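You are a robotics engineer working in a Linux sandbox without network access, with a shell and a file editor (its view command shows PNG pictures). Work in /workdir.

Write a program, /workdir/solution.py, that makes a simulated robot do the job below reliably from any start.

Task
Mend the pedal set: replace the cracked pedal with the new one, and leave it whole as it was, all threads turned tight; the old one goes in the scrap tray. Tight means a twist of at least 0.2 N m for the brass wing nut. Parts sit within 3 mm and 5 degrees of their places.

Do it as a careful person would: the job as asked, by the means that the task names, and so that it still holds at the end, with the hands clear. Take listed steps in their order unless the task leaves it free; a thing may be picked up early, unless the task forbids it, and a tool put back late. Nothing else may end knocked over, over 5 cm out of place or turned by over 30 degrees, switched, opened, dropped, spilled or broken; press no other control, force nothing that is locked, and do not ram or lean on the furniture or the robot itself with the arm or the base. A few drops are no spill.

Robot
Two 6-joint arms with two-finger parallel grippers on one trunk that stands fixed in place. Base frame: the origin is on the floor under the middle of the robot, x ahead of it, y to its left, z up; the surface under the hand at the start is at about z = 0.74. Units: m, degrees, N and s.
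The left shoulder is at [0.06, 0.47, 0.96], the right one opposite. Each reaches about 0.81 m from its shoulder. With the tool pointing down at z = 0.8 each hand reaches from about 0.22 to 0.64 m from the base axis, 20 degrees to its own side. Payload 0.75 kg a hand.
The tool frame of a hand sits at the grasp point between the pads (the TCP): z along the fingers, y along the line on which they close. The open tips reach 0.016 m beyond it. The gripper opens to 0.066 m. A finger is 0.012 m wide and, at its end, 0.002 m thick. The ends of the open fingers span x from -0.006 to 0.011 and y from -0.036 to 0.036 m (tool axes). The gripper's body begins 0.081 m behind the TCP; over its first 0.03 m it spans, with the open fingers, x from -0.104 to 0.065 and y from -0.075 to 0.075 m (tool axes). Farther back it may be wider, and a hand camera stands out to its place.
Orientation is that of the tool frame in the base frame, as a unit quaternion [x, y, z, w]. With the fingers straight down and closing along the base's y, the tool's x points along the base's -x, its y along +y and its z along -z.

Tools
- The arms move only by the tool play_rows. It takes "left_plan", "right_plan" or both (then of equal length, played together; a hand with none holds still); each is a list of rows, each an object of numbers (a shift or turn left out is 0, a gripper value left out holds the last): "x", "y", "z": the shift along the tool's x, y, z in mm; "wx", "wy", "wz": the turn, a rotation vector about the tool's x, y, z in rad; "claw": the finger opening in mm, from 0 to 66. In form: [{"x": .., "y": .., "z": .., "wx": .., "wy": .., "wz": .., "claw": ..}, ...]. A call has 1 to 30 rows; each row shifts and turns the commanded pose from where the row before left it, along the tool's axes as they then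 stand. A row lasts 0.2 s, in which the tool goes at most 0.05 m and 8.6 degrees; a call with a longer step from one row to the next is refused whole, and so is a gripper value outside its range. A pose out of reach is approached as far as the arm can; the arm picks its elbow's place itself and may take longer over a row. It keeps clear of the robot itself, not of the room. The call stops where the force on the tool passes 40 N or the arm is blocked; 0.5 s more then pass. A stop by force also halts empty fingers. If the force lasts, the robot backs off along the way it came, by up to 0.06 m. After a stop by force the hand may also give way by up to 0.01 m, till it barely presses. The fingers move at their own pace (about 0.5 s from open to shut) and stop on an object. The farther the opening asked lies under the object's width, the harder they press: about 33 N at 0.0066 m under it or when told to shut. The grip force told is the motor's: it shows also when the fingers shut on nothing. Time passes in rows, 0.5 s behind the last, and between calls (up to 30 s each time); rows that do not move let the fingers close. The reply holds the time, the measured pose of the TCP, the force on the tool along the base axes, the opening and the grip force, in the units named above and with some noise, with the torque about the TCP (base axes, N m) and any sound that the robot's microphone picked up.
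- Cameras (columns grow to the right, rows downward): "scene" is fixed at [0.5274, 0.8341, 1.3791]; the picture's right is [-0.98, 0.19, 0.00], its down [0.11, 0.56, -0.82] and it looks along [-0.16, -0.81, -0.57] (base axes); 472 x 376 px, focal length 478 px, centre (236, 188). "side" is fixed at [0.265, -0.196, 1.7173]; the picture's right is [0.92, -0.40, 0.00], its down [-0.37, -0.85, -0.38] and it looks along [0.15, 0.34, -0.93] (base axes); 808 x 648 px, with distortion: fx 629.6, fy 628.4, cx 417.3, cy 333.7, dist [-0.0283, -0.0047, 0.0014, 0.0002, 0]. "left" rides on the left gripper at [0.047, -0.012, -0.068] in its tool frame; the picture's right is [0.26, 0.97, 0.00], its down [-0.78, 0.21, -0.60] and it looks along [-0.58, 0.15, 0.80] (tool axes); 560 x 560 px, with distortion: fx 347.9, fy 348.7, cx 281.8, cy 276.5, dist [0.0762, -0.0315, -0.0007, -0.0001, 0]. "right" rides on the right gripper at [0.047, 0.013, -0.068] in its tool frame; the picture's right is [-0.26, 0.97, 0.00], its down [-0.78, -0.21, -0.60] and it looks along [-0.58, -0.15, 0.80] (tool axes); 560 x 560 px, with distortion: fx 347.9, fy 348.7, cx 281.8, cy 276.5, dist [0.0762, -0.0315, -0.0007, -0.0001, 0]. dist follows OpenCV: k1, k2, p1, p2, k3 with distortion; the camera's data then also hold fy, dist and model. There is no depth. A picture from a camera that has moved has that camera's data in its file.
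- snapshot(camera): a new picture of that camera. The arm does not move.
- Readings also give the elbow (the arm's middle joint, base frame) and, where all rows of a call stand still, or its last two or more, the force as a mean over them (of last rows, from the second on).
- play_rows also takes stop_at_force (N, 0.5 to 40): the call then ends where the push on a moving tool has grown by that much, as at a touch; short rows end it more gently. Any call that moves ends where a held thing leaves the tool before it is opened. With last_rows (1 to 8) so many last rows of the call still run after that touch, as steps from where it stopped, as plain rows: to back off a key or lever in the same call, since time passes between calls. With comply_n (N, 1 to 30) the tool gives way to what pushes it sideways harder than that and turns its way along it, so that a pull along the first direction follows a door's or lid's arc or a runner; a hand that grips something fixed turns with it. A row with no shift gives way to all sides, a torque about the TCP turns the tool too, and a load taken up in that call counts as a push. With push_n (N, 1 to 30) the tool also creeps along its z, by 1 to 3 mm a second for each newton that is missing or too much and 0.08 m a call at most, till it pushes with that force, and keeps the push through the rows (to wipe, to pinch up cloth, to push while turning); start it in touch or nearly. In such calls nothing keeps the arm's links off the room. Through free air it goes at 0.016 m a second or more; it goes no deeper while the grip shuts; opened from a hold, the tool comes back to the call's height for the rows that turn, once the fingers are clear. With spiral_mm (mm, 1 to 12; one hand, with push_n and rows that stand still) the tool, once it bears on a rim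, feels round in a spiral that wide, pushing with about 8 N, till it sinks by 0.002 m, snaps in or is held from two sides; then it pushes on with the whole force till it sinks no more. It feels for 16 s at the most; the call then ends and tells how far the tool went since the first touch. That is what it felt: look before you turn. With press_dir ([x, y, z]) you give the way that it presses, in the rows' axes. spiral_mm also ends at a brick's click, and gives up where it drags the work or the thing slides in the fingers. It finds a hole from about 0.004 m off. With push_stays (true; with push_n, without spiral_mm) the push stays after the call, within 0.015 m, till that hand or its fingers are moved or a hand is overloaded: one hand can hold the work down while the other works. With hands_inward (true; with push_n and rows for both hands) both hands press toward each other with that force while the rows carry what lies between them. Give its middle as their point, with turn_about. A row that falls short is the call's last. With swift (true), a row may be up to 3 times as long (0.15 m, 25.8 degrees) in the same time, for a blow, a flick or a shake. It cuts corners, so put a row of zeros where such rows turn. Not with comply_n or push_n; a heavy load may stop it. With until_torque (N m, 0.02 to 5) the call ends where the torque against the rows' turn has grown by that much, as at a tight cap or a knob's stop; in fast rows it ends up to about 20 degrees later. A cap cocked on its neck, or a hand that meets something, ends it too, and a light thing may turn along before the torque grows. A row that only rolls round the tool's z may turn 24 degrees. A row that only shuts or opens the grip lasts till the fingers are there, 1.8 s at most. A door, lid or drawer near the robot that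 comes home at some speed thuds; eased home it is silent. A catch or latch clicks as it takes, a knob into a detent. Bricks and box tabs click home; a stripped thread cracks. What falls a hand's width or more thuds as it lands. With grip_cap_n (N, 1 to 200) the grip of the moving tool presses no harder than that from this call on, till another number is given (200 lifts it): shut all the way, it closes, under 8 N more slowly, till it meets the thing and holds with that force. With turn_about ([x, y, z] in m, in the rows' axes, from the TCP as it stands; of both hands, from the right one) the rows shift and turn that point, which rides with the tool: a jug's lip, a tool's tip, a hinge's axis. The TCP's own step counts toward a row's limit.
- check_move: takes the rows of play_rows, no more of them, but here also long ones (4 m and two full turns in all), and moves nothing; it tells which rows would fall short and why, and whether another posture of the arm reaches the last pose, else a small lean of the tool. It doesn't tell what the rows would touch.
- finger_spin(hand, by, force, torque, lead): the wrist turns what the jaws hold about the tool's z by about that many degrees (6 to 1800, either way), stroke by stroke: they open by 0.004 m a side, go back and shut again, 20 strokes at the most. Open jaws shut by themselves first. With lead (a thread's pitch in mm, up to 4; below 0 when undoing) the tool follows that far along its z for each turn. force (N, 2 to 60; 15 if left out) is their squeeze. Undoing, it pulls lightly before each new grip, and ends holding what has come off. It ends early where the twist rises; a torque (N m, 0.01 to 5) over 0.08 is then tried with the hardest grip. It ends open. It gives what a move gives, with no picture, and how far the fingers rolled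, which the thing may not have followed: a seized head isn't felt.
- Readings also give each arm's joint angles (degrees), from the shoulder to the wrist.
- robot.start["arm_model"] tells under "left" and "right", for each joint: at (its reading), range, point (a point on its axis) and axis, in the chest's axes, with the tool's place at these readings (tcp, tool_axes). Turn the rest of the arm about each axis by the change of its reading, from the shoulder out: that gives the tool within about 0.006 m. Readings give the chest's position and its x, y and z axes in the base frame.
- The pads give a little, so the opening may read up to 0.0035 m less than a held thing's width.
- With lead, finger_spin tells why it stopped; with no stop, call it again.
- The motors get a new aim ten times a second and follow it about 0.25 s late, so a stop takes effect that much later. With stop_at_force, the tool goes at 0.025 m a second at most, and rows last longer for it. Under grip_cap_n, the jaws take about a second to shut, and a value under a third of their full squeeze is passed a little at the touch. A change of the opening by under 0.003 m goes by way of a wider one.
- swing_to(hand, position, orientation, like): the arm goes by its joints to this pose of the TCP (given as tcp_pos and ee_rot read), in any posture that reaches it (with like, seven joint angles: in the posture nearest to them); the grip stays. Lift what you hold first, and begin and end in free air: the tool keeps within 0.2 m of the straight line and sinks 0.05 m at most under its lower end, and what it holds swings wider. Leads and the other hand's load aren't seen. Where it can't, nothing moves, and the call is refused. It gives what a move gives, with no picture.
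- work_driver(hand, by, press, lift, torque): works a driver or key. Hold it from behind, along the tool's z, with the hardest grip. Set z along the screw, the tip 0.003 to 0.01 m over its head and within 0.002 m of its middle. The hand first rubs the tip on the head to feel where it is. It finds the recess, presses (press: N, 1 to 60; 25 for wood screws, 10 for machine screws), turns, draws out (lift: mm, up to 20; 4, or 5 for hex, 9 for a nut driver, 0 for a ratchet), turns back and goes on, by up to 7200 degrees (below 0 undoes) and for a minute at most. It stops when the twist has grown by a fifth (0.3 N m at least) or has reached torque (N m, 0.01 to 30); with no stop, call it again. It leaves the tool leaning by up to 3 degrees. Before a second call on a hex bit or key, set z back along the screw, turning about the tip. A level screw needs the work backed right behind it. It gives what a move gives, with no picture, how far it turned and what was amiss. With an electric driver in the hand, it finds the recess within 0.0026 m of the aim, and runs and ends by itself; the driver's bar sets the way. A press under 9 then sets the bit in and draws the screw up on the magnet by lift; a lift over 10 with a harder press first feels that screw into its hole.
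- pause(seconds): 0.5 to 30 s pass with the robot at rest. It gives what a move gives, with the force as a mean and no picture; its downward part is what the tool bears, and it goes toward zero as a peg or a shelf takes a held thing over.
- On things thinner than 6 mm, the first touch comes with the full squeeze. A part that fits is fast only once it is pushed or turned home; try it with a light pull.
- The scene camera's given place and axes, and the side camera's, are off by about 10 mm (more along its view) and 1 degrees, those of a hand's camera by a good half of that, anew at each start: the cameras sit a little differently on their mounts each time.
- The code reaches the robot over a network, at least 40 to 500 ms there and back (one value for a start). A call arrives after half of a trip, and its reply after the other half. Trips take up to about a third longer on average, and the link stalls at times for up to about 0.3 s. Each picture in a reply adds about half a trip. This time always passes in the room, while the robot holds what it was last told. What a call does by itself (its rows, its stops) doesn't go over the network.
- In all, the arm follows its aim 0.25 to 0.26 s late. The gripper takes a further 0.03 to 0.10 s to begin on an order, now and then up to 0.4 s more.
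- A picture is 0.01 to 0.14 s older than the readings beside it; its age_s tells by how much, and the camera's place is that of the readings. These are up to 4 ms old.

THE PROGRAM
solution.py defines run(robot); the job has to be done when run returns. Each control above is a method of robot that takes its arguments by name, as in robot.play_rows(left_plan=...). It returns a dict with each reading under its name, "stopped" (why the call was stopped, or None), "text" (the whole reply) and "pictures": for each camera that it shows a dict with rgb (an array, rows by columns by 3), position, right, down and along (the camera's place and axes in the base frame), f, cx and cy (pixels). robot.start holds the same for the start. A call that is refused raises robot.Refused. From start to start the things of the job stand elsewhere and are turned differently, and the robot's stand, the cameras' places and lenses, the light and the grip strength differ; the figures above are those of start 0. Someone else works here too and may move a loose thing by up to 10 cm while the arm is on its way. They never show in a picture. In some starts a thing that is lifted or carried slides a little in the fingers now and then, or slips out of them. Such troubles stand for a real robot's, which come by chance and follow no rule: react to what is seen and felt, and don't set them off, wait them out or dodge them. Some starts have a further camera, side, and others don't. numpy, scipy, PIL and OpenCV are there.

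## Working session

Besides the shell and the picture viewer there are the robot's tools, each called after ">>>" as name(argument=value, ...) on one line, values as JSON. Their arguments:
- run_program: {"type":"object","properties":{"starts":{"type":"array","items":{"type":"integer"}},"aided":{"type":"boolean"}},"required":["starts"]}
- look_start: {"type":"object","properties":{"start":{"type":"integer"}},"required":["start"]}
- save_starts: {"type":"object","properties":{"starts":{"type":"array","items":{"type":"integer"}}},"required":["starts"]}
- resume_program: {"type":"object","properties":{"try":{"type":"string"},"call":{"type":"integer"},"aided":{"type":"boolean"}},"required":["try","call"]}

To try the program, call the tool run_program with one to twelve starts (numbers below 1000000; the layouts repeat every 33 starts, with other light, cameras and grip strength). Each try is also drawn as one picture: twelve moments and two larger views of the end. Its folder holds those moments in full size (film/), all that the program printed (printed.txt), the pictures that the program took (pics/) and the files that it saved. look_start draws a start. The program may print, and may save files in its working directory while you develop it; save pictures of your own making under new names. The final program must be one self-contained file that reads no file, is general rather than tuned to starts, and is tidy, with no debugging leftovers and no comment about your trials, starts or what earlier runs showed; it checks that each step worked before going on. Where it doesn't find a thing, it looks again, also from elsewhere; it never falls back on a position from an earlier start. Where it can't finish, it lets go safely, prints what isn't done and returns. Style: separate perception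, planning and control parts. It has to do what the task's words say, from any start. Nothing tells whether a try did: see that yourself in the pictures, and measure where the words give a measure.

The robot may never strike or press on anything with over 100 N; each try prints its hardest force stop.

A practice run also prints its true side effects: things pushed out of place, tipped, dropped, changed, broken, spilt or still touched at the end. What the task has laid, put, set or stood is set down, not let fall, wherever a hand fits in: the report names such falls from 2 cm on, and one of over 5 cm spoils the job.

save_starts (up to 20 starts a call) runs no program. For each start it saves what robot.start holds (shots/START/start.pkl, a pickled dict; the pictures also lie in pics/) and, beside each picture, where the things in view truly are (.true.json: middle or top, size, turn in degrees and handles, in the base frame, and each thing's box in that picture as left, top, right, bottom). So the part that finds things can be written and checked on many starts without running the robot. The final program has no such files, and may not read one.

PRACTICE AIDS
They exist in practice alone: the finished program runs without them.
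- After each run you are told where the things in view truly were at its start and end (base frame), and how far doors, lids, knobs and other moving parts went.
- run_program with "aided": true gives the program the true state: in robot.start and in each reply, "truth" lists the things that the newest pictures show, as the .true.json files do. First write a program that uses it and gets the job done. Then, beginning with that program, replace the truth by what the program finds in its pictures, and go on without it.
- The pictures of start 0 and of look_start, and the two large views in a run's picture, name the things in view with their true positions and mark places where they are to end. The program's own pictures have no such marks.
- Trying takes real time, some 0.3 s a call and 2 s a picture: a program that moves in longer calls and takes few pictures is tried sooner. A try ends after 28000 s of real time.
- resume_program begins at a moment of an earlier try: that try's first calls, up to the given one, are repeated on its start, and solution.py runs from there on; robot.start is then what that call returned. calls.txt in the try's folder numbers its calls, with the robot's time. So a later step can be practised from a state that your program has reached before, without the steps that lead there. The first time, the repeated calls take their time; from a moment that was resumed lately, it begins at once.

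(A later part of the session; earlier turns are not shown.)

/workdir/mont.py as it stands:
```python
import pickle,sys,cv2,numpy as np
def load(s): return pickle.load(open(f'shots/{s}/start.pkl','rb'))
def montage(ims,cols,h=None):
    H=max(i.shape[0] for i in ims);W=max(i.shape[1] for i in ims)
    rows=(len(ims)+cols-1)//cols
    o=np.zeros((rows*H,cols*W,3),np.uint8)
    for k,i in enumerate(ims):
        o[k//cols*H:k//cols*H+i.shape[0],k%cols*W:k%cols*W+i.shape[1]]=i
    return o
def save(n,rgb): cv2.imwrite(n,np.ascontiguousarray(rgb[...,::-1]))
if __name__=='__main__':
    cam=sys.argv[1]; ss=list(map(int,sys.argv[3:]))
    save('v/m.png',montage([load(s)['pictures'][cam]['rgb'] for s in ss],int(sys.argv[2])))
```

View /workdir/v/m1.png

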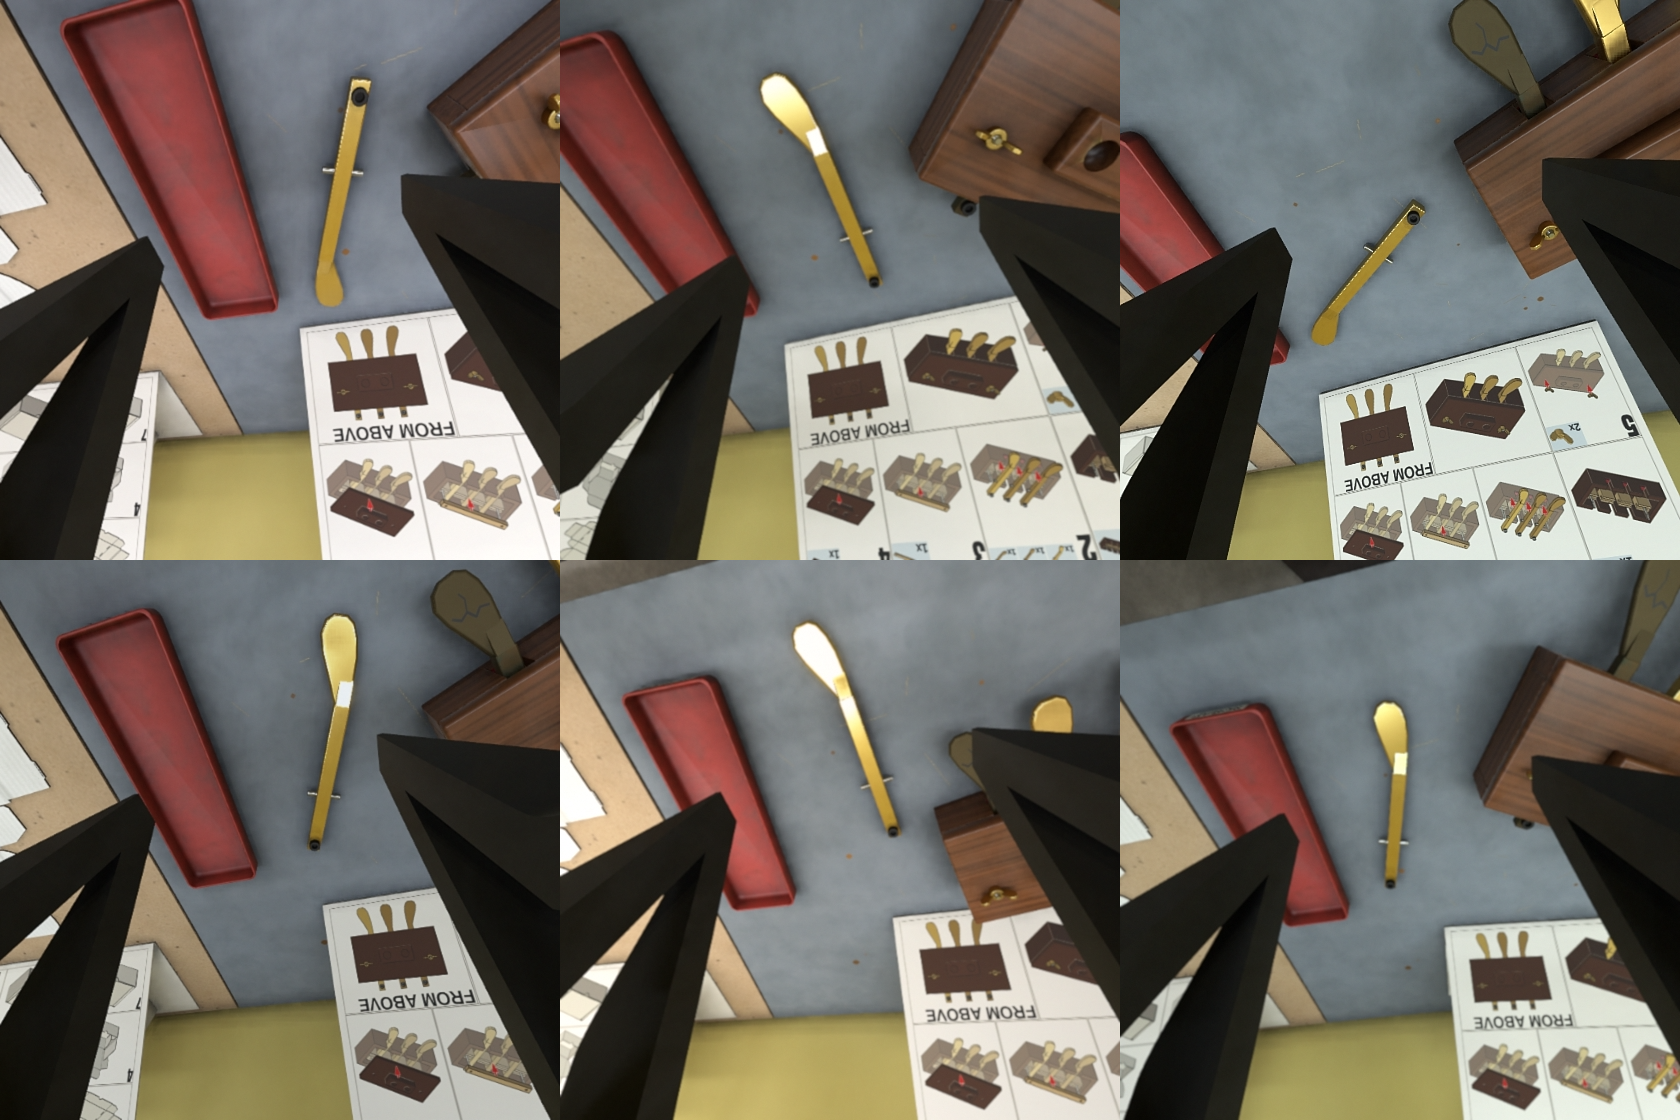

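View /workdir/v/m2.png

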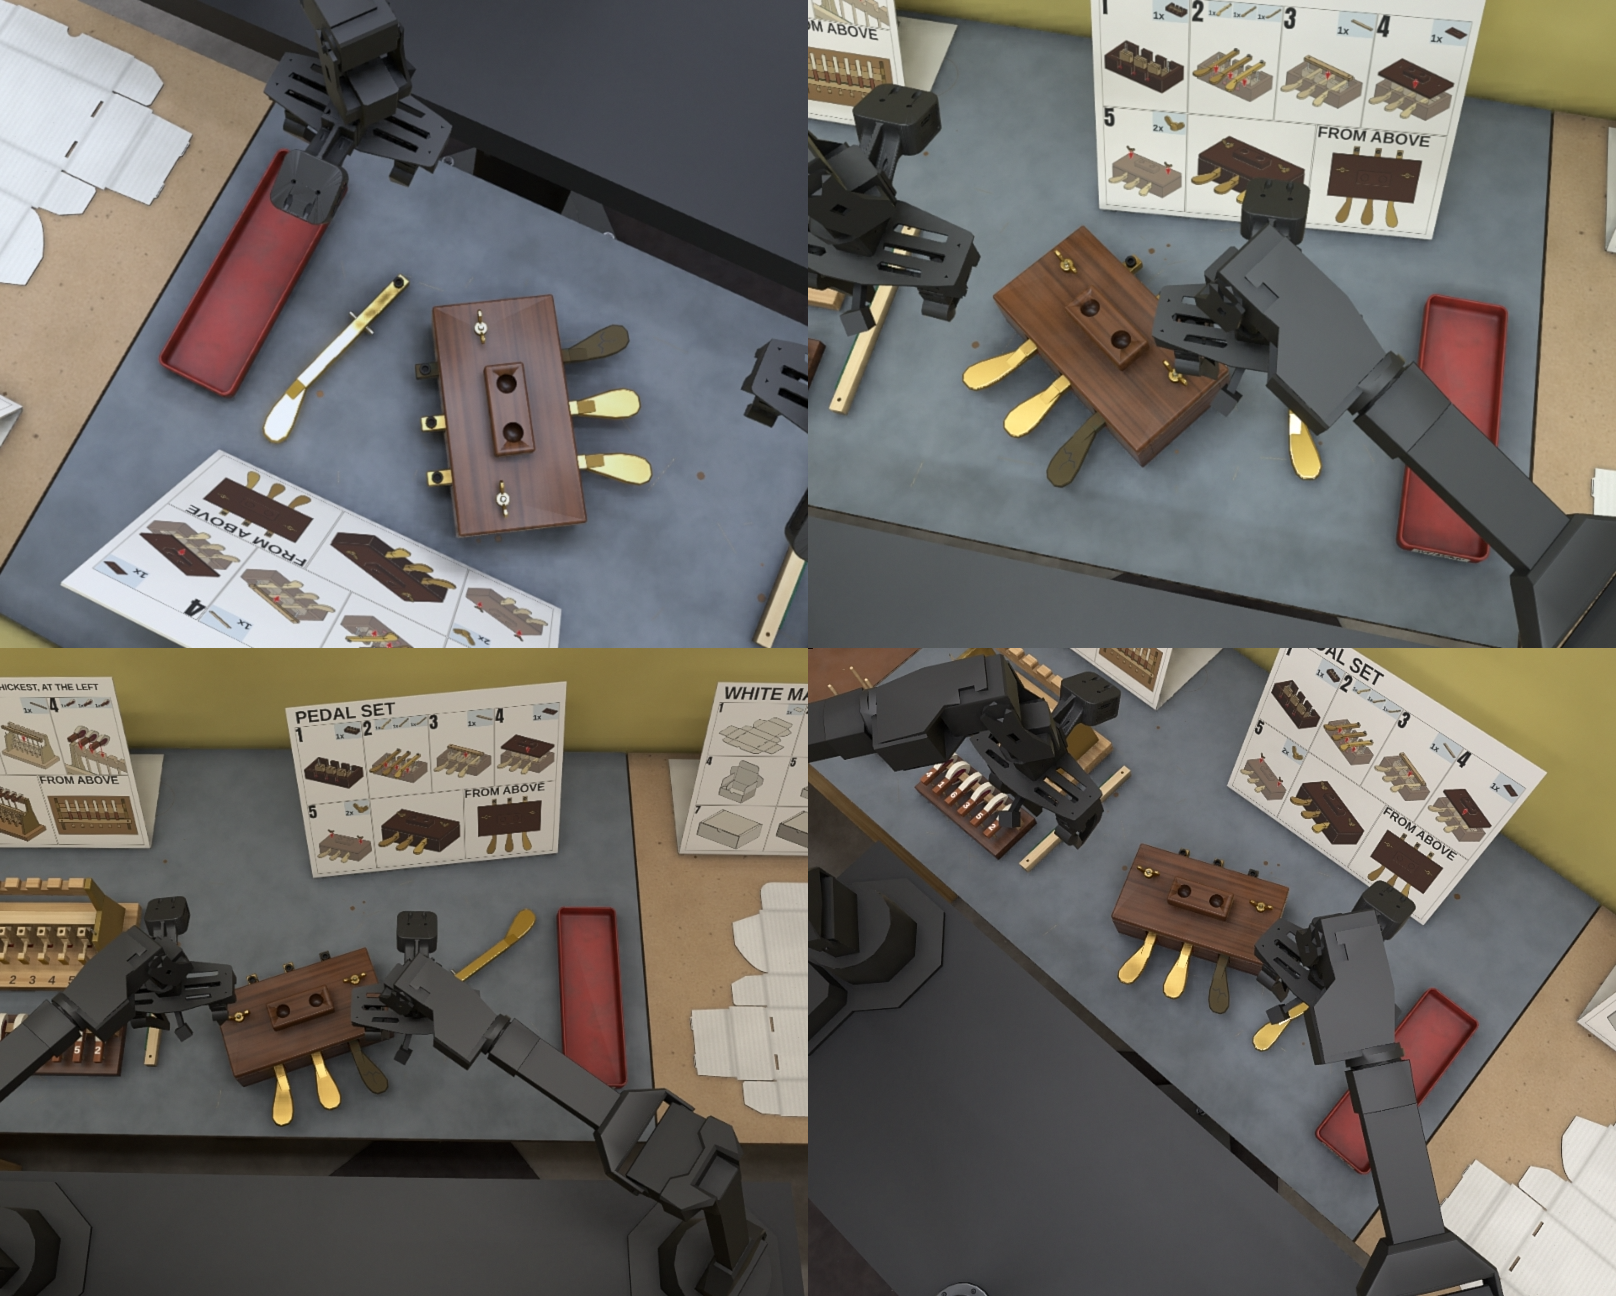

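```bash
cd /workdir; cat > reach.py <<'E'
import pickle,json,glob,os
import numpy as np
def things(s):
    th={}
    for f in glob.glob(f'shots/{s}/pics/*.true.json'):
        for t in json.load(open(f))['things']:
            th[(t['name'],tuple(t.get('centre',t.get('top'))))]=t
    return th
if __name__=='__main__':
  L=np.array([.06,.47]);R=np.array([.06,-.47])
  for s in range(33):
    th=things(s); g=lambda n:[t for (m,c),t in th.items() if m==n]
    h=g('pedal housing')[0]; a=np.radians(h['yaw']); u=np.array([np.cos(a),np.sin(a)]); v=np.array([-u[1],u[0]]); c=np.array(h['centre'][:2])
    nuts=sorted([((np.array(t['centre'][:2])-c)@u,(np.array(t['centre'][:2])-c)@v,t['yaw']-h['yaw']) for t in g('brass wing nut')])
    P={'nutL':c-0.092*u+0.018*v,'nutR':c+0.092*u+0.018*v,'cov':c,'crk':np.array(g('cracked pedal')[0]['centre'][:2]),'new':np.array(g('new pedal')[0]['centre'][:2]),'tray':np.array(g('brass scrap')[0]['top'][:2])}
    print(f"{s:2d} yaw{h['yaw']:5.0f} "+' '.join(f"{k} {np.linalg.norm(p-L):.2f}/{np.linalg.norm(p-R):.2f}" for k,p in P.items()), [tuple(np.round(n,3).tolist()) for n in nuts])
E
python3 reach.py
```

```text
 0 yaw  -80 nutL 0.40/0.94 nutR 0.51/0.79 cov 0.43/0.85 crk 0.45/0.78 new 0.71/0.71 tray 0.77/0.45 [(-0.092, 0.018, 0.0), (0.092, 0.019, 0.0)]
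 1 yaw -148 nutL 0.57/0.80 nutR 0.52/0.63 cov 0.52/0.72 crk 0.48/0.68 new 0.68/0.58 tray 0.77/0.45 [(-0.092, 0.017, 0.0), (0.092, 0.018, 0.0)]
 2 yaw -125 nutL 0.51/0.81 nutR 0.53/0.63 cov 0.50/0.72 crk 0.48/0.66 new 0.67/0.56 tray 0.81/0.43 [(-0.092, 0.018, 0.0), (0.091, 0.018, 0.0)]
 3 yaw  -70 nutL 0.45/0.75 nutR 0.61/0.64 cov 0.52/0.68 crk 0.57/0.62 new 0.80/0.56 tray 0.92/0.43 [(-0.092, 0.019, 0.0), (0.092, 0.018, 0.0)]
 4 yaw  -68 nutL 0.42/0.80 nutR 0.58/0.69 cov 0.49/0.73 crk 0.54/0.66 new 0.68/0.54 tray 0.81/0.43 [(-0.092, 0.018, 0.0), (0.092, 0.018, 0.0)]
 5 yaw  -76 nutL 0.50/0.82 nutR 0.64/0.71 cov 0.56/0.75 crk 0.59/0.68 new 0.63/0.50 tray 0.81/0.43 [(-0.092, 0.019, 0.0), (0.092, 0.017, 0.0)]
 6 yaw -120 nutL 0.58/0.73 nutR 0.64/0.55 cov 0.59/0.63 crk 0.58/0.57 new 0.79/0.49 tray 0.92/0.43 [(-0.092, 0.018, 0.0), (0.092, 0.019, 0.0)]
 7 yaw -146 nutL 0.51/0.93 nutR 0.42/0.76 cov 0.45/0.85 crk 0.39/0.81 new 0.63/0.69 tray 0.79/0.50 [(-0.092, 0.02, 0.0), (0.092, 0.019, 0.0)]
 8 yaw  -84 nutL 0.54/0.86 nutR 0.65/0.73 cov 0.58/0.78 crk 0.60/0.72 new 0.71/0.64 tray 0.84/0.55 [(-0.093, 0.019, 0.0), (0.092, 0.018, 0.0)]
 9 yaw -134 nutL 0.54/0.80 nutR 0.53/0.62 cov 0.51/0.71 crk 0.48/0.65 new 0.62/0.51 tray 0.77/0.45 [(-0.092, 0.019, 0.0), (0.092, 0.018, 0.0)]
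10 yaw  -55 nutL 0.47/0.75 nutR 0.65/0.70 cov 0.56/0.70 crk 0.62/0.66 new 0.73/0.50 tray 0.90/0.50 [(-0.093, 0.017, 0.0), (0.091, 0.019, 0.0)]
11 yaw  -61 nutL 0.46/0.73 nutR 0.64/0.65 cov 0.55/0.67 crk 0.60/0.61 new 0.70/0.46 tray 0.85/0.40 [(-0.092, 0.019, 0.0), (0.092, 0.018, 0.0)]
12 yaw  -66 nutL 0.52/0.82 nutR 0.68/0.73 cov 0.59/0.76 crk 0.63/0.70 new 0.71/0.48 tray 0.88/0.45 [(-0.092, 0.018, 0.0), (0.092, 0.019, 0.0)]
13 yaw -105 nutL 0.54/0.80 nutR 0.61/0.63 cov 0.55/0.71 crk 0.56/0.64 new 0.76/0.45 tray 0.92/0.43 [(-0.093, 0.018, 0.0), (0.091, 0.018, 0.0)]
14 yaw  -57 nutL 0.43/0.84 nutR 0.60/0.77 cov 0.51/0.78 crk 0.56/0.73 new 0.70/0.60 tray 0.81/0.43 [(-0.092, 0.018, 0.0), (0.092, 0.017, 0.0)]
15 yaw -111 nutL 0.56/0.79 nutR 0.62/0.62 cov 0.57/0.70 crk 0.57/0.63 new 0.69/0.43 tray 0.85/0.40 [(-0.092, 0.018, 0.0), (0.092, 0.018, 0.0)]
16 yaw  -64 nutL 0.47/0.88 nutR 0.61/0.79 cov 0.53/0.81 crk 0.57/0.76 new 0.68/0.59 tray 0.85/0.40 [(-0.092, 0.018, 0.0), (0.091, 0.019, 0.0)]
17 yaw -143 nutL 0.58/0.91 nutR 0.51/0.74 cov 0.52/0.83 crk 0.47/0.78 new 0.67/0.60 tray 0.77/0.45 [(-0.093, 0.018, 0.0), (0.092, 0.019, 0.0)]
18 yaw  -37 nutL 0.47/0.88 nutR 0.65/0.87 cov 0.55/0.85 crk 0.62/0.82 new 0.69/0.68 tray 0.83/0.47 [(-0.092, 0.018, 0.0), (0.092, 0.019, 0.0)]
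19 yaw -107 nutL 0.56/0.78 nutR 0.64/0.61 cov 0.58/0.69 crk 0.59/0.62 new 0.73/0.51 tray 0.85/0.40 [(-0.092, 0.018, 0.0), (0.092, 0.019, 0.0)]
20 yaw -123 nutL 0.60/0.95 nutR 0.58/0.77 cov 0.57/0.86 crk 0.54/0.79 new 0.62/0.60 tray 0.79/0.50 [(-0.092, 0.019, 0.0), (0.092, 0.018, 0.0)]
21 yaw  -51 nutL 0.46/0.75 nutR 0.64/0.71 cov 0.54/0.71 crk 0.61/0.66 new 0.77/0.58 tray 0.83/0.47 [(-0.092, 0.018, 0.0), (0.092, 0.018, 0.0)]
22 yaw -146 nutL 0.64/0.90 nutR 0.57/0.72 cov 0.58/0.82 crk 0.53/0.76 new 0.74/0.69 tray 0.86/0.52 [(-0.091, 0.018, 0.0), (0.092, 0.018, 0.0)]
23 yaw  -51 nutL 0.43/0.88 nutR 0.60/0.82 cov 0.51/0.83 crk 0.56/0.78 new 0.60/0.55 tray 0.81/0.43 [(-0.092, 0.019, 0.0), (0.093, 0.018, 0.0)]
24 yaw  -84 nutL 0.52/0.71 nutR 0.66/0.58 cov 0.58/0.63 crk 0.62/0.56 new 0.74/0.71 tray 0.83/0.47 [(-0.093, 0.019, 0.0), (0.091, 0.019, 0.0)]
25 yaw  -39 nutL 0.40/0.77 nutR 0.59/0.75 cov 0.49/0.74 crk 0.56/0.70 new 0.74/0.53 tray 0.83/0.47 [(-0.092, 0.018, 0.0), (0.092, 0.018, 0.0)]
26 yaw -107 nutL 0.51/0.76 nutR 0.60/0.59 cov 0.53/0.67 crk 0.54/0.60 new 0.74/0.54 tray 0.85/0.40 [(-0.091, 0.018, 0.0), (0.093, 0.018, 0.0)]
27 yaw  -75 nutL 0.40/0.92 nutR 0.51/0.79 cov 0.44/0.84 crk 0.46/0.77 new 0.66/0.64 tray 0.79/0.50 [(-0.092, 0.017, 0.0), (0.092, 0.019, 0.0)]
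28 yaw  -91 nutL 0.44/0.88 nutR 0.54/0.72 cov 0.47/0.79 crk 0.48/0.72 new 0.58/0.56 tray 0.77/0.45 [(-0.092, 0.017, 0.0), (0.092, 0.019, 0.0)]
29 yaw  -79 nutL 0.54/0.84 nutR 0.67/0.73 cov 0.59/0.77 crk 0.62/0.71 new 0.68/0.54 tray 0.79/0.50 [(-0.092, 0.019, 0.0), (0.091, 0.019, 0.0)]
30 yaw  -46 nutL 0.48/0.68 nutR 0.66/0.65 cov 0.57/0.64 crk 0.64/0.60 new 0.79/0.52 tray 0.85/0.40 [(-0.092, 0.017, 0.0), (0.092, 0.019, 0.0)]
31 yaw -108 nutL 0.49/0.76 nutR 0.57/0.58 cov 0.51/0.67 crk 0.52/0.60 new 0.69/0.52 tray 0.82/0.49 [(-0.092, 0.018, 0.0), (0.092, 0.018, 0.0)]
32 yaw  -53 nutL 0.48/0.86 nutR 0.64/0.81 cov 0.55/0.81 crk 0.60/0.77 new 0.69/0.59 tray 0.83/0.47 [(-0.092, 0.019, 0.0), (0.092, 0.019, 0.0)]
```

```bash
cd /workdir; cat > solution.py <<'E'
import numpy as np, time, os, pickle
from scipy.spatial.transform import Rotation as Rot
def show(tag,r):
    print(tag,'t',r['t'],'pos',r['left_tcp_pos'],'rot',r['left_ee_rot'],'F',r['left_force'],'w',r['left_gripper_width'],'q',r['left_joint angles'],'stop',r['stopped'],list(r.get('pictures',{})))
def run(robot):
    print(os.getcwd(), [a for a in dir(robot) if not a.startswith('_')])
    print(robot.start.get('truth'))
    show('s',robot.start)
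    r=robot.play_rows(left_plan=[{'z':0}]); show('0',r); print(r['text']); print(r.keys())
    r=robot.play_rows(left_plan=[{'z':0}]); show('0',r)
    r=robot.play_rows(left_plan=[{'z':20}]*2); show('z40',r)
    r=robot.play_rows(left_plan=[{'z':0}]); show('0',r)
    for i in range(6):
        r=robot.play_rows(left_plan=[{'y':-1}]); show('y-1',r)
    for i in range(6):
        r=robot.play_rows(left_plan=[{'y':1}]); show('y+1',r)
    for i in range(4):
        r=robot.play_rows(left_plan=[{'z':-1}]); show('z-1',r)
    r=robot.snapshot(camera='left'); print(r.keys(), r['text'])
    r=robot.check_move(left_plan=[{'x':-400,'y':-200}]); print(r)
    r=robot.pause(seconds=1); print(r['text'])
E
```

```text
(no output)
```

>>> run_program(starts=[0], aided=true)

```text
start 0: the program ran to its end; ended at 18 s after 23 calls; force stops 0; side effects: none; picture: runs/003_start0/film.png
truly, at the start (base frame, m): pedal housing middle [0.452, 0.285, 0.783], turned -80.0 degrees; left pedal middle [0.411, 0.345, 0.779], turned -80.0 degrees; middle pedal middle [0.423, 0.28, 0.779], turned -80.0 degrees; new pedal middle [0.591, 0.002, 0.75], turned 20.0 degrees; housing cover middle [0.452, 0.285, 0.815], turned -80.0 degrees; brass wing nut middle [0.454, 0.379, 0.822], turned -80.0 degrees; brass wing nut middle [0.487, 0.198, 0.822], turned -80.0 degrees; cracked pedal middle [0.435, 0.215, 0.779], turned -80.0 degrees; brass scrap top [0.427, -0.202, 0.744], turned -90.0 degrees; felt hammer head middle [0.339, 0.565, 0.779], turned -90.0 degrees; felt hammer head middle [0.339, 0.597, 0.779], turned -90.0 degrees; hammer rest rail middle [0.432, 0.492, 0.748], turned -1.0 degrees; felt hammer head middle [0.339, 0.629, 0.779], turned -90.0 degrees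; felt hammer head middle [0.339, 0.661, 0.779], turned -90.0 degrees; head rack middle [0.335, 0.645, 0.761], turned -90.0 degrees; felt hammer head middle [0.339, 0.693, 0.779], turned -90.0 degrees
truly, at the end (base frame, m): pedal housing middle [0.452, 0.285, 0.783], turned -80.0 degrees; left pedal middle [0.411, 0.345, 0.779], turned -80.0 degrees; middle pedal middle [0.423, 0.28, 0.779], turned -80.0 degrees; new pedal middle [0.591, 0.002, 0.75], turned 20.0 degrees; housing cover middle [0.452, 0.285, 0.815], turned -80.0 degrees; brass wing nut middle [0.454, 0.379, 0.822], turned -80.0 degrees; brass wing nut middle [0.487, 0.198, 0.822], turned -80.0 degrees; cracked pedal middle [0.435, 0.215, 0.779], turned -80.0 degrees; brass scrap top [0.427, -0.202, 0.744], turned -90.0 degrees; felt hammer head middle [0.339, 0.565, 0.779], turned -90.0 degrees; felt hammer head middle [0.339, 0.597, 0.779], turned -90.0 degrees; hammer rest rail middle [0.432, 0.492, 0.748], turned -1.0 degrees; felt hammer head middle [0.339, 0.629, 0.779], turned -90.0 degrees; felt hammer head middle [0.339, 0.661, 0.779], turned -90.0 degrees; head rack middle [0.335, 0.645, 0.761], turned -90.0 degrees; felt hammer head middle [0.339, 0.693, 0.779], turned -90.0 degrees
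ousing cover', 'centre': [0.452, 0.285, 0.815], 'size': [0.25, 0.135, 0.038], 'yaw': -80.0, 'tilt': 0, 'foot_top_z': [0.796, 0.834]}, {'name': 'brass wing nut', 'centre': [0.454, 0.379, 0.822], 'size': [0.038, 0.014, 0.019], 'yaw': -80.0, 'tilt': 0, 'foot_top_z': [0.812, 0.831]}, {'name': 'brass wing nut', 'centre': [0.487, 0.198, 0.822], 'size': [0.038, 0.014, 0.019], 'yaw': -80.0, 'tilt': 0, 'foot_top_z': [0.812, 0.831]}, {'name': 'cracked pedal', 'centre': [0.435, 0.215, 0.779], 'size': [0.051, 0.246, 0.021], 'yaw': -80.0, 'tilt': 0, 'foot_top_z': [0.769, 0.79]}, {'name': 'brass scrap', 'top': [0.427, -0.202, 0.744], 'size': [0.089, 0.294], 'yaw': -90.0}, {'name': 'felt hammer head', 'centre': [0.339, 0.565, 0.779], 'size': [0.01, 0.077, 0.029], 'yaw': -90.0, 'tilt': 0, 'foot_top_z': [0.765, 0.794]}, {'name': 'felt hammer head', 'centre': [0.339, 0.597, 0.779], 'size': [0.01, 0.077, 0.019], 'yaw': -90.0, 'tilt': 0, 'foot_top_z': [0.77, 0.789]}, {'name': 'hammer rest rail', 'centre': [0.432, 0.492, 0.748], 'size': [0.256, 0.02, 0.016], 'yaw': -1.0, 'tilt': 0, 'foot_top_z': [0.74, 0.756]}, {'name': 'felt hammer head', 'centre': [0.339, 0.629, 0.779], 'size': [0.01, 0.077, 0.026], 'yaw': -90.0, 'tilt': 0, 'foot_top_z': [0.767, 0.792]}, {'name': 'felt hammer head', 'centre': [0.339, 0.661, 0.779], 'size': [0.01, 0.077, 0.016], 'yaw': -90.0, 'tilt': 0, 'foot_top_z': [0.771, 0.787]}, {'name': 'head rack', 'centre': [0.335, 0.645, 0.761], 'size': [0.21, 0.095, 0.042], 'yaw': -90.0, 'tilt': 0, 'foot_top_z': [0.74, 0.782]}, {'name': 'felt hammer head', 'centre': [0.339, 0.693, 0.779], 'size': [0.01, 0.077, 0.032], 'yaw': -90.0, 'tilt': 0, 'foot_top_z': [0.763, 0.795]}], 'pictures': {}}
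t: 18.1
left_tcp_pos: [0.3392, 0.4658, 0.9692]
left_ee_rot: [0.0, 1.0, -0.001, -0.012]
left_force: [2.3, 0.0, -2.2]
left_mean force: [1.76, -0.81, -1.94]
left_wrist_torque: [0.06, -0.1, 0.06]
left_gripper_width: 0.0661
left_gripper_force: 0.2
left_joint angles: [0.8, -11.2, 0.0, 120.0, 0.1, 72.6, 0.6]
left_elbow: [0.061, 0.47, 1.2639]
right_tcp_pos: [0.2832, 0.0424, 0.9713]
right_ee_rot: [-0.004, 1.0, -0.012, -0.004]
right_force: [-2.3, -2.0, -1.2]
right_mean force: [-0.95, -2.48, -0.78]
right_wrist_torque: [0.11, 0.06, -0.01]
right_gripper_width: 0.0659
right_gripper_force: 0.1
right_joint angles: [66.5, 52.2, 0.0, 23.4, 0.0, 105.9, 65.9]
right_elbow: [0.1679, -0.2188, 1.0973]
chest position: [0.0001, -0.0001, 0.96]
chest axes: [[1.0, 0.0, 0.0], [0.0, 1.0, 0.0], [0.0, 0.0, 1.0]]
```

```bash
cd /workdir; ls runs/003_start0 runs/003_start0/*/ | head -40; cut -c1-420 runs/003_start0/printed.txt | grep -v "^right_\|^chest" | head -90; head -5 runs/003_start0/calls.txt
```

```text
runs/003_start0:
calls.txt
film
film.png
pics
printed.txt
solution.py

runs/003_start0/film/:
00_0s.png
01_0s.png
02_5s.png
03_5s.png
04_5s.png
05_11s.png
06_11s.png
07_16s.png
08_16s.png
09_16s.png
10_18s.png
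11_18s.png

runs/003_start0/pics/:
000_left.json
000_left.png
000_right.json
000_right.png
000_scene.json
000_scene.png
000_side.json
000_side.png
024_left.json
024_left.png
/workdir/runs/003_start0 ['Refused', 'start']
[{'name': 'pedal housing', 'centre': [0.452, 0.285, 0.783], 'size': [0.25, 0.136, 0.086], 'yaw': -80.0, 'tilt': 0, 'foot_top_z': [0.74, 0.825]}, {'name': 'left pedal', 'centre': [0.411, 0.345, 0.779], 'size': [0.051, 0.246, 0.021], 'yaw': -80.0, 'tilt': 0, 'foot_top_z': [0.769, 0.79]}, {'name': 'middle pedal', 'centre': [0.423, 0.28, 0.779], 'size': [0.038, 0.246, 0.021], 'yaw': -80.0, 'tilt': 0, 'foot_top_z': [0.769
s t 0.0 pos [0.3405, 0.4664, 1.0078] rot [0.0, 1.0, 0.0, -0.009] F [0.4, -0.8, 0.3] w 0.0661 q [0.7, -13.1, 0.0, 114.2, 0.1, 79.9, 0.6] stop None ['scene', 'right', 'left', 'side']
0 t 0.8 pos [0.3405, 0.4663, 1.0078] rot [0.0, 1.0, -0.001, -0.009] F [0.7, 0.6, -0.8] w 0.0661 q [0.7, -13.1, 0.0, 114.2, 0.1, 79.9, 0.6] stop None []
t: 0.8
left_tcp_pos: [0.3405, 0.4663, 1.0078]
left_ee_rot: [0.0, 1.0, -0.001, -0.009]
left_force: [0.7, 0.6, -0.8]
left_mean force: [0.58, -0.43, -0.01]
left_wrist_torque: [0.06, -0.09, 0.01]
left_gripper_width: 0.0661
left_gripper_force: 0.1
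left_joint angles: [0.7, -13.1, 0.0, 114.2, 0.1, 79.9, 0.6]
left_elbow: [0.0506, 0.4719, 1.2681]
left joints allow a turn about the tool's z of: [170.0, -170.0]
dict_keys(['stopped', 'text', 't', 'left_tcp_pos', 'left_ee_rot', 'left_force', 'left_mean force', 'left_wrist_torque', 'left_gripper_width', 'left_gripper_force', 'left_joint angles', 'left_elbow', 'right_tcp_pos', 'right_ee_rot', 'right_force', 'right_mean force', 'right_wrist_torque', 'right_gripper_width', 'right_gripper_force', 'right_joint angles', 'right_elbow', "left joints allow a turn about the tool's z of"
0 t 1.6 pos [0.3405, 0.4663, 1.0078] rot [0.0, 1.0, -0.001, -0.009] F [-0.3, 0.4, -0.5] w 0.0661 q [0.7, -13.1, 0.0, 114.2, 0.1, 79.9, 0.6] stop None []
z40 t 2.6 pos [0.3432, 0.4666, 0.9708] rot [0.0, 1.0, -0.001, -0.004] F [0.8, -0.9, 3.3] w 0.0661 q [0.6, -11.2, 0.0, 119.7, 0.1, 72.0, 0.6] stop None []
0 t 3.4 pos [0.3427, 0.4663, 0.97] rot [0.0, 1.0, -0.001, -0.004] F [0.4, -0.8, 3.2] w 0.0661 q [0.6, -11.2, 0.0, 119.8, 0.1, 71.8, 0.6] stop None []
y-1 t 4.2 pos [0.3426, 0.4665, 0.9695] rot [0.0, 1.0, -0.001, -0.004] F [0.8, 0.8, 3.8] w 0.0661 q [0.6, -11.2, 0.0, 120.0, 0.1, 71.7, 0.6] stop None []
y-1 t 5.0 pos [0.3425, 0.4663, 0.9694] rot [0.0, 1.0, -0.001, -0.004] F [2.0, 2.1, 3.0] w 0.0661 q [0.7, -11.2, 0.0, 120.0, 0.1, 71.7, 0.6] stop None []
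y-1 t 5.8 pos [0.3422, 0.4652, 0.9692] rot [0.001, 1.0, -0.001, -0.005] F [1.8, 0.9, 1.7] w 0.0661 q [0.9, -11.2, 0.0, 120.0, 0.1, 71.8, 0.7] stop None []
y-1 t 6.6 pos [0.3422, 0.4639, 0.9692] rot [0.001, 1.0, -0.001, -0.005] F [-0.5, 0.9, 2.1] w 0.0661 q [1.2, -11.1, 0.0, 120.0, 0.1, 71.8, 1.0] stop None []
y-1 t 7.5 pos [0.3421, 0.4638, 0.9691] rot [0.001, 1.0, -0.001, -0.005] F [-0.1, 0.7, 2.4] w 0.0661 q [1.2, -11.1, 0.0, 120.0, 0.1, 71.8, 1.0] stop None []
y-1 t 8.2 pos [0.3414, 0.4628, 0.9688] rot [0.001, 1.0, -0.001, -0.007] F [2.6, 1.0, 1.1] w 0.0661 q [1.4, -11.1, 0.0, 120.0, 0.1, 71.9, 1.3] stop None []
y+1 t 9.1 pos [0.3413, 0.4628, 0.9688] rot [0.001, 1.0, -0.001, -0.007] F [0.9, 1.4, 1.0] w 0.0661 q [1.4, -11.1, 0.0, 120.0, 0.1, 71.9, 1.3] stop None []
y+1 t 9.9 pos [0.3413, 0.4628, 0.9688] rot [0.001, 1.0, -0.001, -0.007] F [0.5, 0.0, 0.3] w 0.0661 q [1.4, -11.1, 0.0, 120.0, 0.1, 71.9, 1.3] stop None []
y+1 t 10.7 pos [0.3415, 0.4633, 0.969] rot [0.0, 1.0, -0.001, -0.007] F [2.8, -1.1, 0.4] w 0.0661 q [1.3, -11.1, 0.0, 120.0, 0.1, 71.9, 1.2] stop None []
y+1 t 11.5 pos [0.3414, 0.4639, 0.9691] rot [0.0, 1.0, -0.001, -0.007] F [-0.6, -1.6, 0.1] w 0.0661 q [1.2, -11.1, 0.0, 120.1, 0.1, 71.9, 1.1] stop None []
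y+1 t 12.3 pos [0.3414, 0.4645, 0.969] rot [0.0, 1.0, -0.001, -0.007] F [2.1, -0.9, 0.3] w 0.0661 q [1.0, -11.2, 0.0, 120.1, 0.1, 71.9, 0.9] stop None []
y+1 t 13.1 pos [0.3413, 0.465, 0.9687] rot [0.0, 1.0, -0.001, -0.007] F [3.0, -2.0, 1.3] w 0.0661 q [0.9, -11.2, 0.0, 120.1, 0.1, 71.9, 0.8] stop None []
z-1 t 13.9 pos [0.3407, 0.4659, 0.9686] rot [0.0, 1.0, -0.001, -0.009] F [1.5, -1.5, -0.4] w 0.0661 q [0.8, -11.2, 0.0, 120.1, 0.1, 72.1, 0.7] stop None []
z-1 t 14.7 pos [0.3399, 0.4659, 0.9687] rot [0.0, 1.0, -0.001, -0.011] F [1.4, -1.1, -1.0] w 0.0661 q [0.8, -11.2, 0.0, 120.1, 0.1, 72.3, 0.7] stop None []
z-1 t 15.5 pos [0.3392, 0.4658, 0.9689] rot [0.0, 1.0, -0.001, -0.012] F [-0.9, -0.6, -1.7] w 0.0661 q [0.8, -11.2, 0.0, 120.1, 0.1, 72.5, 0.7] stop None []
z-1 t 16.3 pos [0.3392, 0.4658, 0.969] rot [0.0, 1.0, -0.001, -0.012] F [1.1, -0.8, -1.0] w 0.0661 q [0.8, -11.2, 0.0, 120.1, 0.1, 72.5, 0.7] stop None []
dict_keys(['stopped', 'text', 'taken', 'truth', 'pictures']) taken
{'stopped': None, 'text': 'left hand would fall short: row 1 (row 1: the arm is stretched; short by 0.148 m and 0.0 degrees; no clear posture reaches the last pose from here)', 'left hand would fall short': 'row 1 (row 1: the arm is stretched; short by 0.148 m and 0.0 degrees; no clear posture reaches the last pose from here)', 'truth': [{'name': 'pedal housing', 'centre': [0.452, 0.285, 0.783], 'size': [0.25, 0.136,
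t: 18.1
left_tcp_pos: [0.3392, 0.4658, 0.9692]
left_ee_rot: [0.0, 1.0, -0.001, -0.012]
left_force: [2.3, 0.0, -2.2]
left_mean force: [1.76, -0.81, -1.94]
left_wrist_torque: [0.06, -0.1, 0.06]
left_gripper_width: 0.0661
left_gripper_force: 0.2
left_joint angles: [0.8, -11.2, 0.0, 120.0, 0.1, 72.6, 0.6]
left_elbow: [0.061, 0.47, 1.2639]
1 0.8 s play_rows
2 1.6 s play_rows
3 2.6 s play_rows
4 3.4 s play_rows
5 4.2 s play_rows
```

```bash
cd /workdir; cat > xlib.py <<'E'
import numpy as np, pickle, os
from scipy.spatial.transform import Rotation as Rot
DOWN=np.array([[-1.,0,0],[0,1,0],[0,0,-1]])
def Rz(d): return Rot.from_euler('z',d,degrees=True).as_matrix()
def Rv(v): return Rot.from_rotvec(np.radians(v)).as_matrix()
class X:
    def __init__(s,robot):
        s.robot=robot; s.r=robot.start; s.log=[]; s.n=0
    def pose(s,h):
        return np.array(s.r[h+'_tcp_pos']),Rot.from_quat(s.r[h+'_ee_rot']).as_matrix()
    def call(s,name,**k):
        r=getattr(s.robot,name)(**k)
        if 'left_tcp_pos' in r: s.r=r
        return r
    def show(s,h,tag=''):
        r=s.r
        print(tag,'t',r['t'],'p',r[h+'_tcp_pos'],'rv',np.round(Rot.from_matrix(s.pose(h)[1]@DOWN.T).as_rotvec(degrees=True),1).tolist(),'F',r[h+'_force'],'T',r[h+'_wrist_torque'],'w',r[h+'_gripper_width'],r[h+'_gripper_force'],'stop',r['stopped'])
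    def rows(s,h,p,R,step=0.03,astep=7):
        p0,R0=s.pose(h)
        if R is None: R=R0
        if p is None: p=p0
        w=Rot.from_matrix(R0.T@R).as_rotvec(); d=np.array(p)-p0
        n=int(max(1,np.ceil(np.linalg.norm(d)/step),np.ceil(np.degrees(np.linalg.norm(w))/astep)))
        rows=[]
        for i in range(n):
            Ri=R0@Rot.from_rotvec(w*i/n).as_matrix(); t=Ri.T@d/n*1000
            rows.append(dict(x=t[0],y=t[1],z=t[2],wx=w[0]/n,wy=w[1]/n,wz=w[2]/n))
        return [{k:float(v) for k,v in r.items()} for r in rows]
    def go(s,h,p,R=None,it=1,step=0.03,**k):
        for j in range(it):
            rows=s.rows(h,p,R,step)
            for i in range(0,len(rows),30):
                r=s.call('play_rows',**{h+'_plan':rows[i:i+30]},**k)
                if r['stopped']: print('STOP',r['stopped']); return r
        return r
    def rel(s,h,d,step=0.03,**k):
        return s.go(h,s.pose(h)[0]+np.array(d),None,step=step,**k)
    def claw(s,h,w,**k): return s.call('play_rows',**{h+'_plan':[{'claw':w}]},**k)
    def snap(s,cam,tag):
        r=s.robot.snapshot(camera=cam)
        p=r['pictures'][cam]
        s.log.append(dict(tag=tag,cam=cam,pic=p,r={k:v for k,v in s.r.items() if k not in('pictures','text')},truth=r.get('truth')))
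        return p
    def dump(s): pickle.dump(s.log,open('log.pkl','wb'))
CAMP={'left':np.array([.047,-.012,-.068]),'right':np.array([.047,.013,-.068])}
CAMA={'left':np.array([-.58,.15,.8]),'right':np.array([-.58,-.15,.8])}
def look(h,target,dist,R):
    a=CAMA[h]/np.linalg.norm(CAMA[h])
    return np.array(target)-R@(CAMP[h]+a*dist)
E
cat > e.py <<'E'
def run(robot):
    x=X(robot); h='left'
    try:
        for w in (66,40,20,0,66):
            x.claw(h,w); x.show(h,'claw'); x.snap(h,f'claw{w}')
        # card
        R=Rv([0,-75,0])@DOWN
        R=Rz(-10)@Rv([0,-90,0])@DOWN
        for tgt,R,d in (([0.73,0.27,0.90],Rz(-5)@Rv([0,-85,0])@DOWN,0.17),([0.73,0.17,0.90],Rz(-10)@Rv([0,-85,0])@DOWN,0.17),([0.73,0.10,0.90],Rz(-15)@Rv([0,-85,0])@DOWN,0.17)):
            pass
        for tgt,R,d in (([0.73,0.27,0.92],Rz(-15)@Rv([0,-20,0])@DOWN,0.2),([0.73,0.19,0.92],Rz(-20)@Rv([0,-20,0])@DOWN,0.2),([0.73,0.11,0.92],Rz(-25)@Rv([0,-20,0])@DOWN,0.2)):
            p=look(h,tgt,d,R); print(p); x.go(h,p,R,it=2); x.show(h); x.snap(h,'card')
        c=np.array([0.452,0.285,0.812])
        x.go(h,[0.4,0.3,1.0],DOWN)
        for yaw,pitch,d in ((0,0,0.22),(0,25,0.22),(-90,0,0.2),(90,0,0.2),(160,0,0.2)):
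            R=Rz(yaw)@Rv([0,pitch,0])@DOWN
            p=look(h,c,d,R); print(p); x.go(h,p,R,it=2); x.show(h); x.snap(h,'housing')
        x.snap('side','s'); x.snap('scene','s')
    finally: x.dump()
E
cat xlib.py e.py > solution.py
cat > vl.py <<'E'
import sys,pickle,glob
from mont import *
def getlog(run):
    d=sorted(glob.glob(f'runs/{int(run):03d}_*'))[0]
    return pickle.load(open(d+'/log.pkl','rb'))
if __name__=='__main__':
    L=getlog(sys.argv[1]); idx=list(map(int,sys.argv[3:])) or range(len(L))
    ims=[]
    for i in idx:
        im=L[i]['pic']['rgb'].copy(); cv2.putText(im,f"{i} {L[i]['tag']}",(5,15),0,0.5,(0,255,0),1); ims.append(im)
    save('v/m.png',montage(ims,int(sys.argv[2])))
E
```

```text
(no output)
```

>>> run_program(starts=[0], aided=true)

```text
start 0: the program ran to its end; ended at 36 s after 37 calls; force stops 0; side effects: none; picture: runs/004_start0/film.png
truly, at the start (base frame, m): pedal housing middle [0.452, 0.285, 0.783], turned -80.0 degrees; left pedal middle [0.411, 0.345, 0.779], turned -80.0 degrees; middle pedal middle [0.423, 0.28, 0.779], turned -80.0 degrees; new pedal middle [0.591, 0.002, 0.75], turned 20.0 degrees; housing cover middle [0.452, 0.285, 0.815], turned -80.0 degrees; brass wing nut middle [0.454, 0.379, 0.822], turned -80.0 degrees; brass wing nut middle [0.487, 0.198, 0.822], turned -80.0 degrees; cracked pedal middle [0.435, 0.215, 0.779], turned -80.0 degrees; brass scrap top [0.427, -0.202, 0.744], turned -90.0 degrees; felt hammer head middle [0.339, 0.565, 0.779], turned -90.0 degrees; felt hammer head middle [0.339, 0.597, 0.779], turned -90.0 degrees; hammer rest rail middle [0.432, 0.492, 0.748], turned -1.0 degrees; felt hammer head middle [0.339, 0.629, 0.779], turned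 -90.0 degrees; felt hammer head middle [0.339, 0.661, 0.779], turned -90.0 degrees; head rack middle [0.335, 0.645, 0.761], turned -90.0 degrees; felt hammer head middle [0.339, 0.693, 0.779], turned -90.0 degrees
truly, at the end (base frame, m): pedal housing middle [0.452, 0.285, 0.783], turned -80.0 degrees; left pedal middle [0.411, 0.345, 0.779], turned -80.0 degrees; middle pedal middle [0.423, 0.28, 0.779], turned -80.0 degrees; new pedal middle [0.591, 0.002, 0.75], turned 20.0 degrees; housing cover middle [0.452, 0.285, 0.815], turned -80.0 degrees; brass wing nut middle [0.454, 0.379, 0.822], turned -80.0 degrees; brass wing nut middle [0.487, 0.198, 0.822], turned -80.0 degrees; cracked pedal middle [0.435, 0.215, 0.779], turned -80.0 degrees; brass scrap top [0.427, -0.202, 0.744], turned -90.0 degrees; hammer rest rail middle [0.432, 0.492, 0.748], turned -1.0 degrees; leaflet middle [0.778, 0.139, 0.873], turned -91.0 degrees; felt hammer head middle [0.339, 0.565, 0.779], turned -90.0 degrees; scrap tray middle [0.427, -0.202, 0.754], turned -90.0 degrees; felt hammer head middle [0.339, 0.597, 0.779], turned -90.0 degrees; felt hammer head middle [0.339, 0.629, 0.779], turned -90.0 degrees; hammer jig middle [0.502, 0.68, 0.828], turned -90.0 degrees
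claw t 0.8 p [0.3405, 0.4663, 1.0078] rv [-0.1, 1.0, 0.0] F [0.7, 0.6, -0.8] T [0.06, -0.09, 0.01] w 0.0661 0.1 stop None
claw t 2.0 p [0.3405, 0.4662, 1.0078] rv [-0.1, 1.0, 0.0] F [-0.3, 0.4, -0.5] T [0.09, -0.06, 0.03] w 0.04 0.1 stop None
claw t 3.1 p [0.3405, 0.4661, 1.0078] rv [-0.1, 1.0, 0.0] F [1.2, -0.9, -0.6] T [0.06, -0.06, 0.01] w 0.0197 0.0 stop None
claw t 4.3 p [0.3405, 0.466, 1.0078] rv [-0.2, 1.0, 0.0] F [-0.1, -0.4, -0.7] T [0.11, -0.06, 0.05] w 0.0001 25.6 stop None
claw t 5.6 p [0.3405, 0.4667, 1.0078] rv [0.0, 1.0, 0.0] F [0.6, 0.2, 0.0] T [0.03, -0.07, 0.01] w 0.0662 0.0 stop None
[0.63222679 0.27754619 0.98291325]
 t 9.7 p [0.6352, 0.2782, 0.9792] rv [-2.4, -19.9, -14.9] F [10.8, -3.9, 2.8] T [-0.02, 0.12, 0.12] w 0.0662 0.0 stop None
[0.63325654 0.20603897 0.98291325]
 t 11.8 p [0.6324, 0.2045, 0.9829] rv [-3.4, -19.7, -20.5] F [-16.0, 7.3, -3.8] T [-0.02, -0.11, -0.1] w 0.0662 0.0 stop None
[0.63502256 0.13440968 0.98291325]
 t 13.7 p [0.6336, 0.1944, 0.9829] rv [-3.7, -19.9, -20.5] F [-7.9, 4.4, -1.6] T [-0.11, -0.04, -0.12] w 0.0662 0.1 stop None
[0.37132976 0.26398184 0.92009688]
 t 18.4 p [0.3699, 0.2655, 0.9167] rv [0.2, 0.5, 0.6] F [-4.1, 3.3, 1.1] T [0.13, 0.08, -0.12] w 0.0662 0.0 stop None
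[0.42457165 0.26398184 0.94406176]
 t 20.8 p [0.4245, 0.2628, 0.943] rv [0.0, 25.5, -0.1] F [-7.6, 2.9, -2.8] T [-0.01, -0.17, 0.16] w 0.0662 0.1 stop None
[0.43398349 0.35406385 0.90408807]
 t 25.1 p [0.4347, 0.3559, 0.9044] rv [-0.1, -0.4, -90.0] F [9.2, -2.0, -1.8] T [-0.07, 0.05, 0.09] w 0.0662 0.0 stop None
[0.47001651 0.21593615 0.90408807]
 t 31.8 p [0.4687, 0.2127, 0.9057] rv [-0.6, 0.0, 89.8] F [-4.7, 2.1, 1.9] T [0.1, 0.02, -0.15] w 0.0662 0.1 stop None
[0.5230608  0.27830876 0.90408807]
 t 35.7 p [0.516, 0.2741, 0.9029] rv [0.9, 0.8, 152.3] F [-11.2, 4.8, -0.5] T [0.01, -0.13, -0.01] w 0.0662 0.2 stop None
```

```bash
cd /workdir; python3 vl.py 4 3 5 6 8 10 11 12; python3 -c "
from vl import *
L=getlog(4)
for t in L[5]['truth']+L[6]['truth']:
    if t['name'] in('leaflet','scrap tray','hammer jig'): print(t)
"
```

```text
{'name': 'leaflet', 'centre': [0.778, 0.139, 0.873], 'size': [0.42, 0.193, 0.265], 'yaw': -91.0, 'tilt': 0, 'foot_top_z': [0.74, 1.005]}
{'name': 'scrap tray', 'centre': [0.427, -0.202, 0.754], 'size': [0.095, 0.3, 0.028], 'yaw': -90.0, 'tilt': 0, 'foot_top_z': [0.74, 0.768]}
{'name': 'leaflet', 'centre': [0.778, 0.139, 0.873], 'size': [0.42, 0.193, 0.265], 'yaw': -91.0, 'tilt': 0, 'foot_top_z': [0.74, 1.005]}
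{'name': 'scrap tray', 'centre': [0.427, -0.202, 0.754], 'size': [0.095, 0.3, 0.028], 'yaw': -90.0, 'tilt': 0, 'foot_top_z': [0.74, 0.768]}
```

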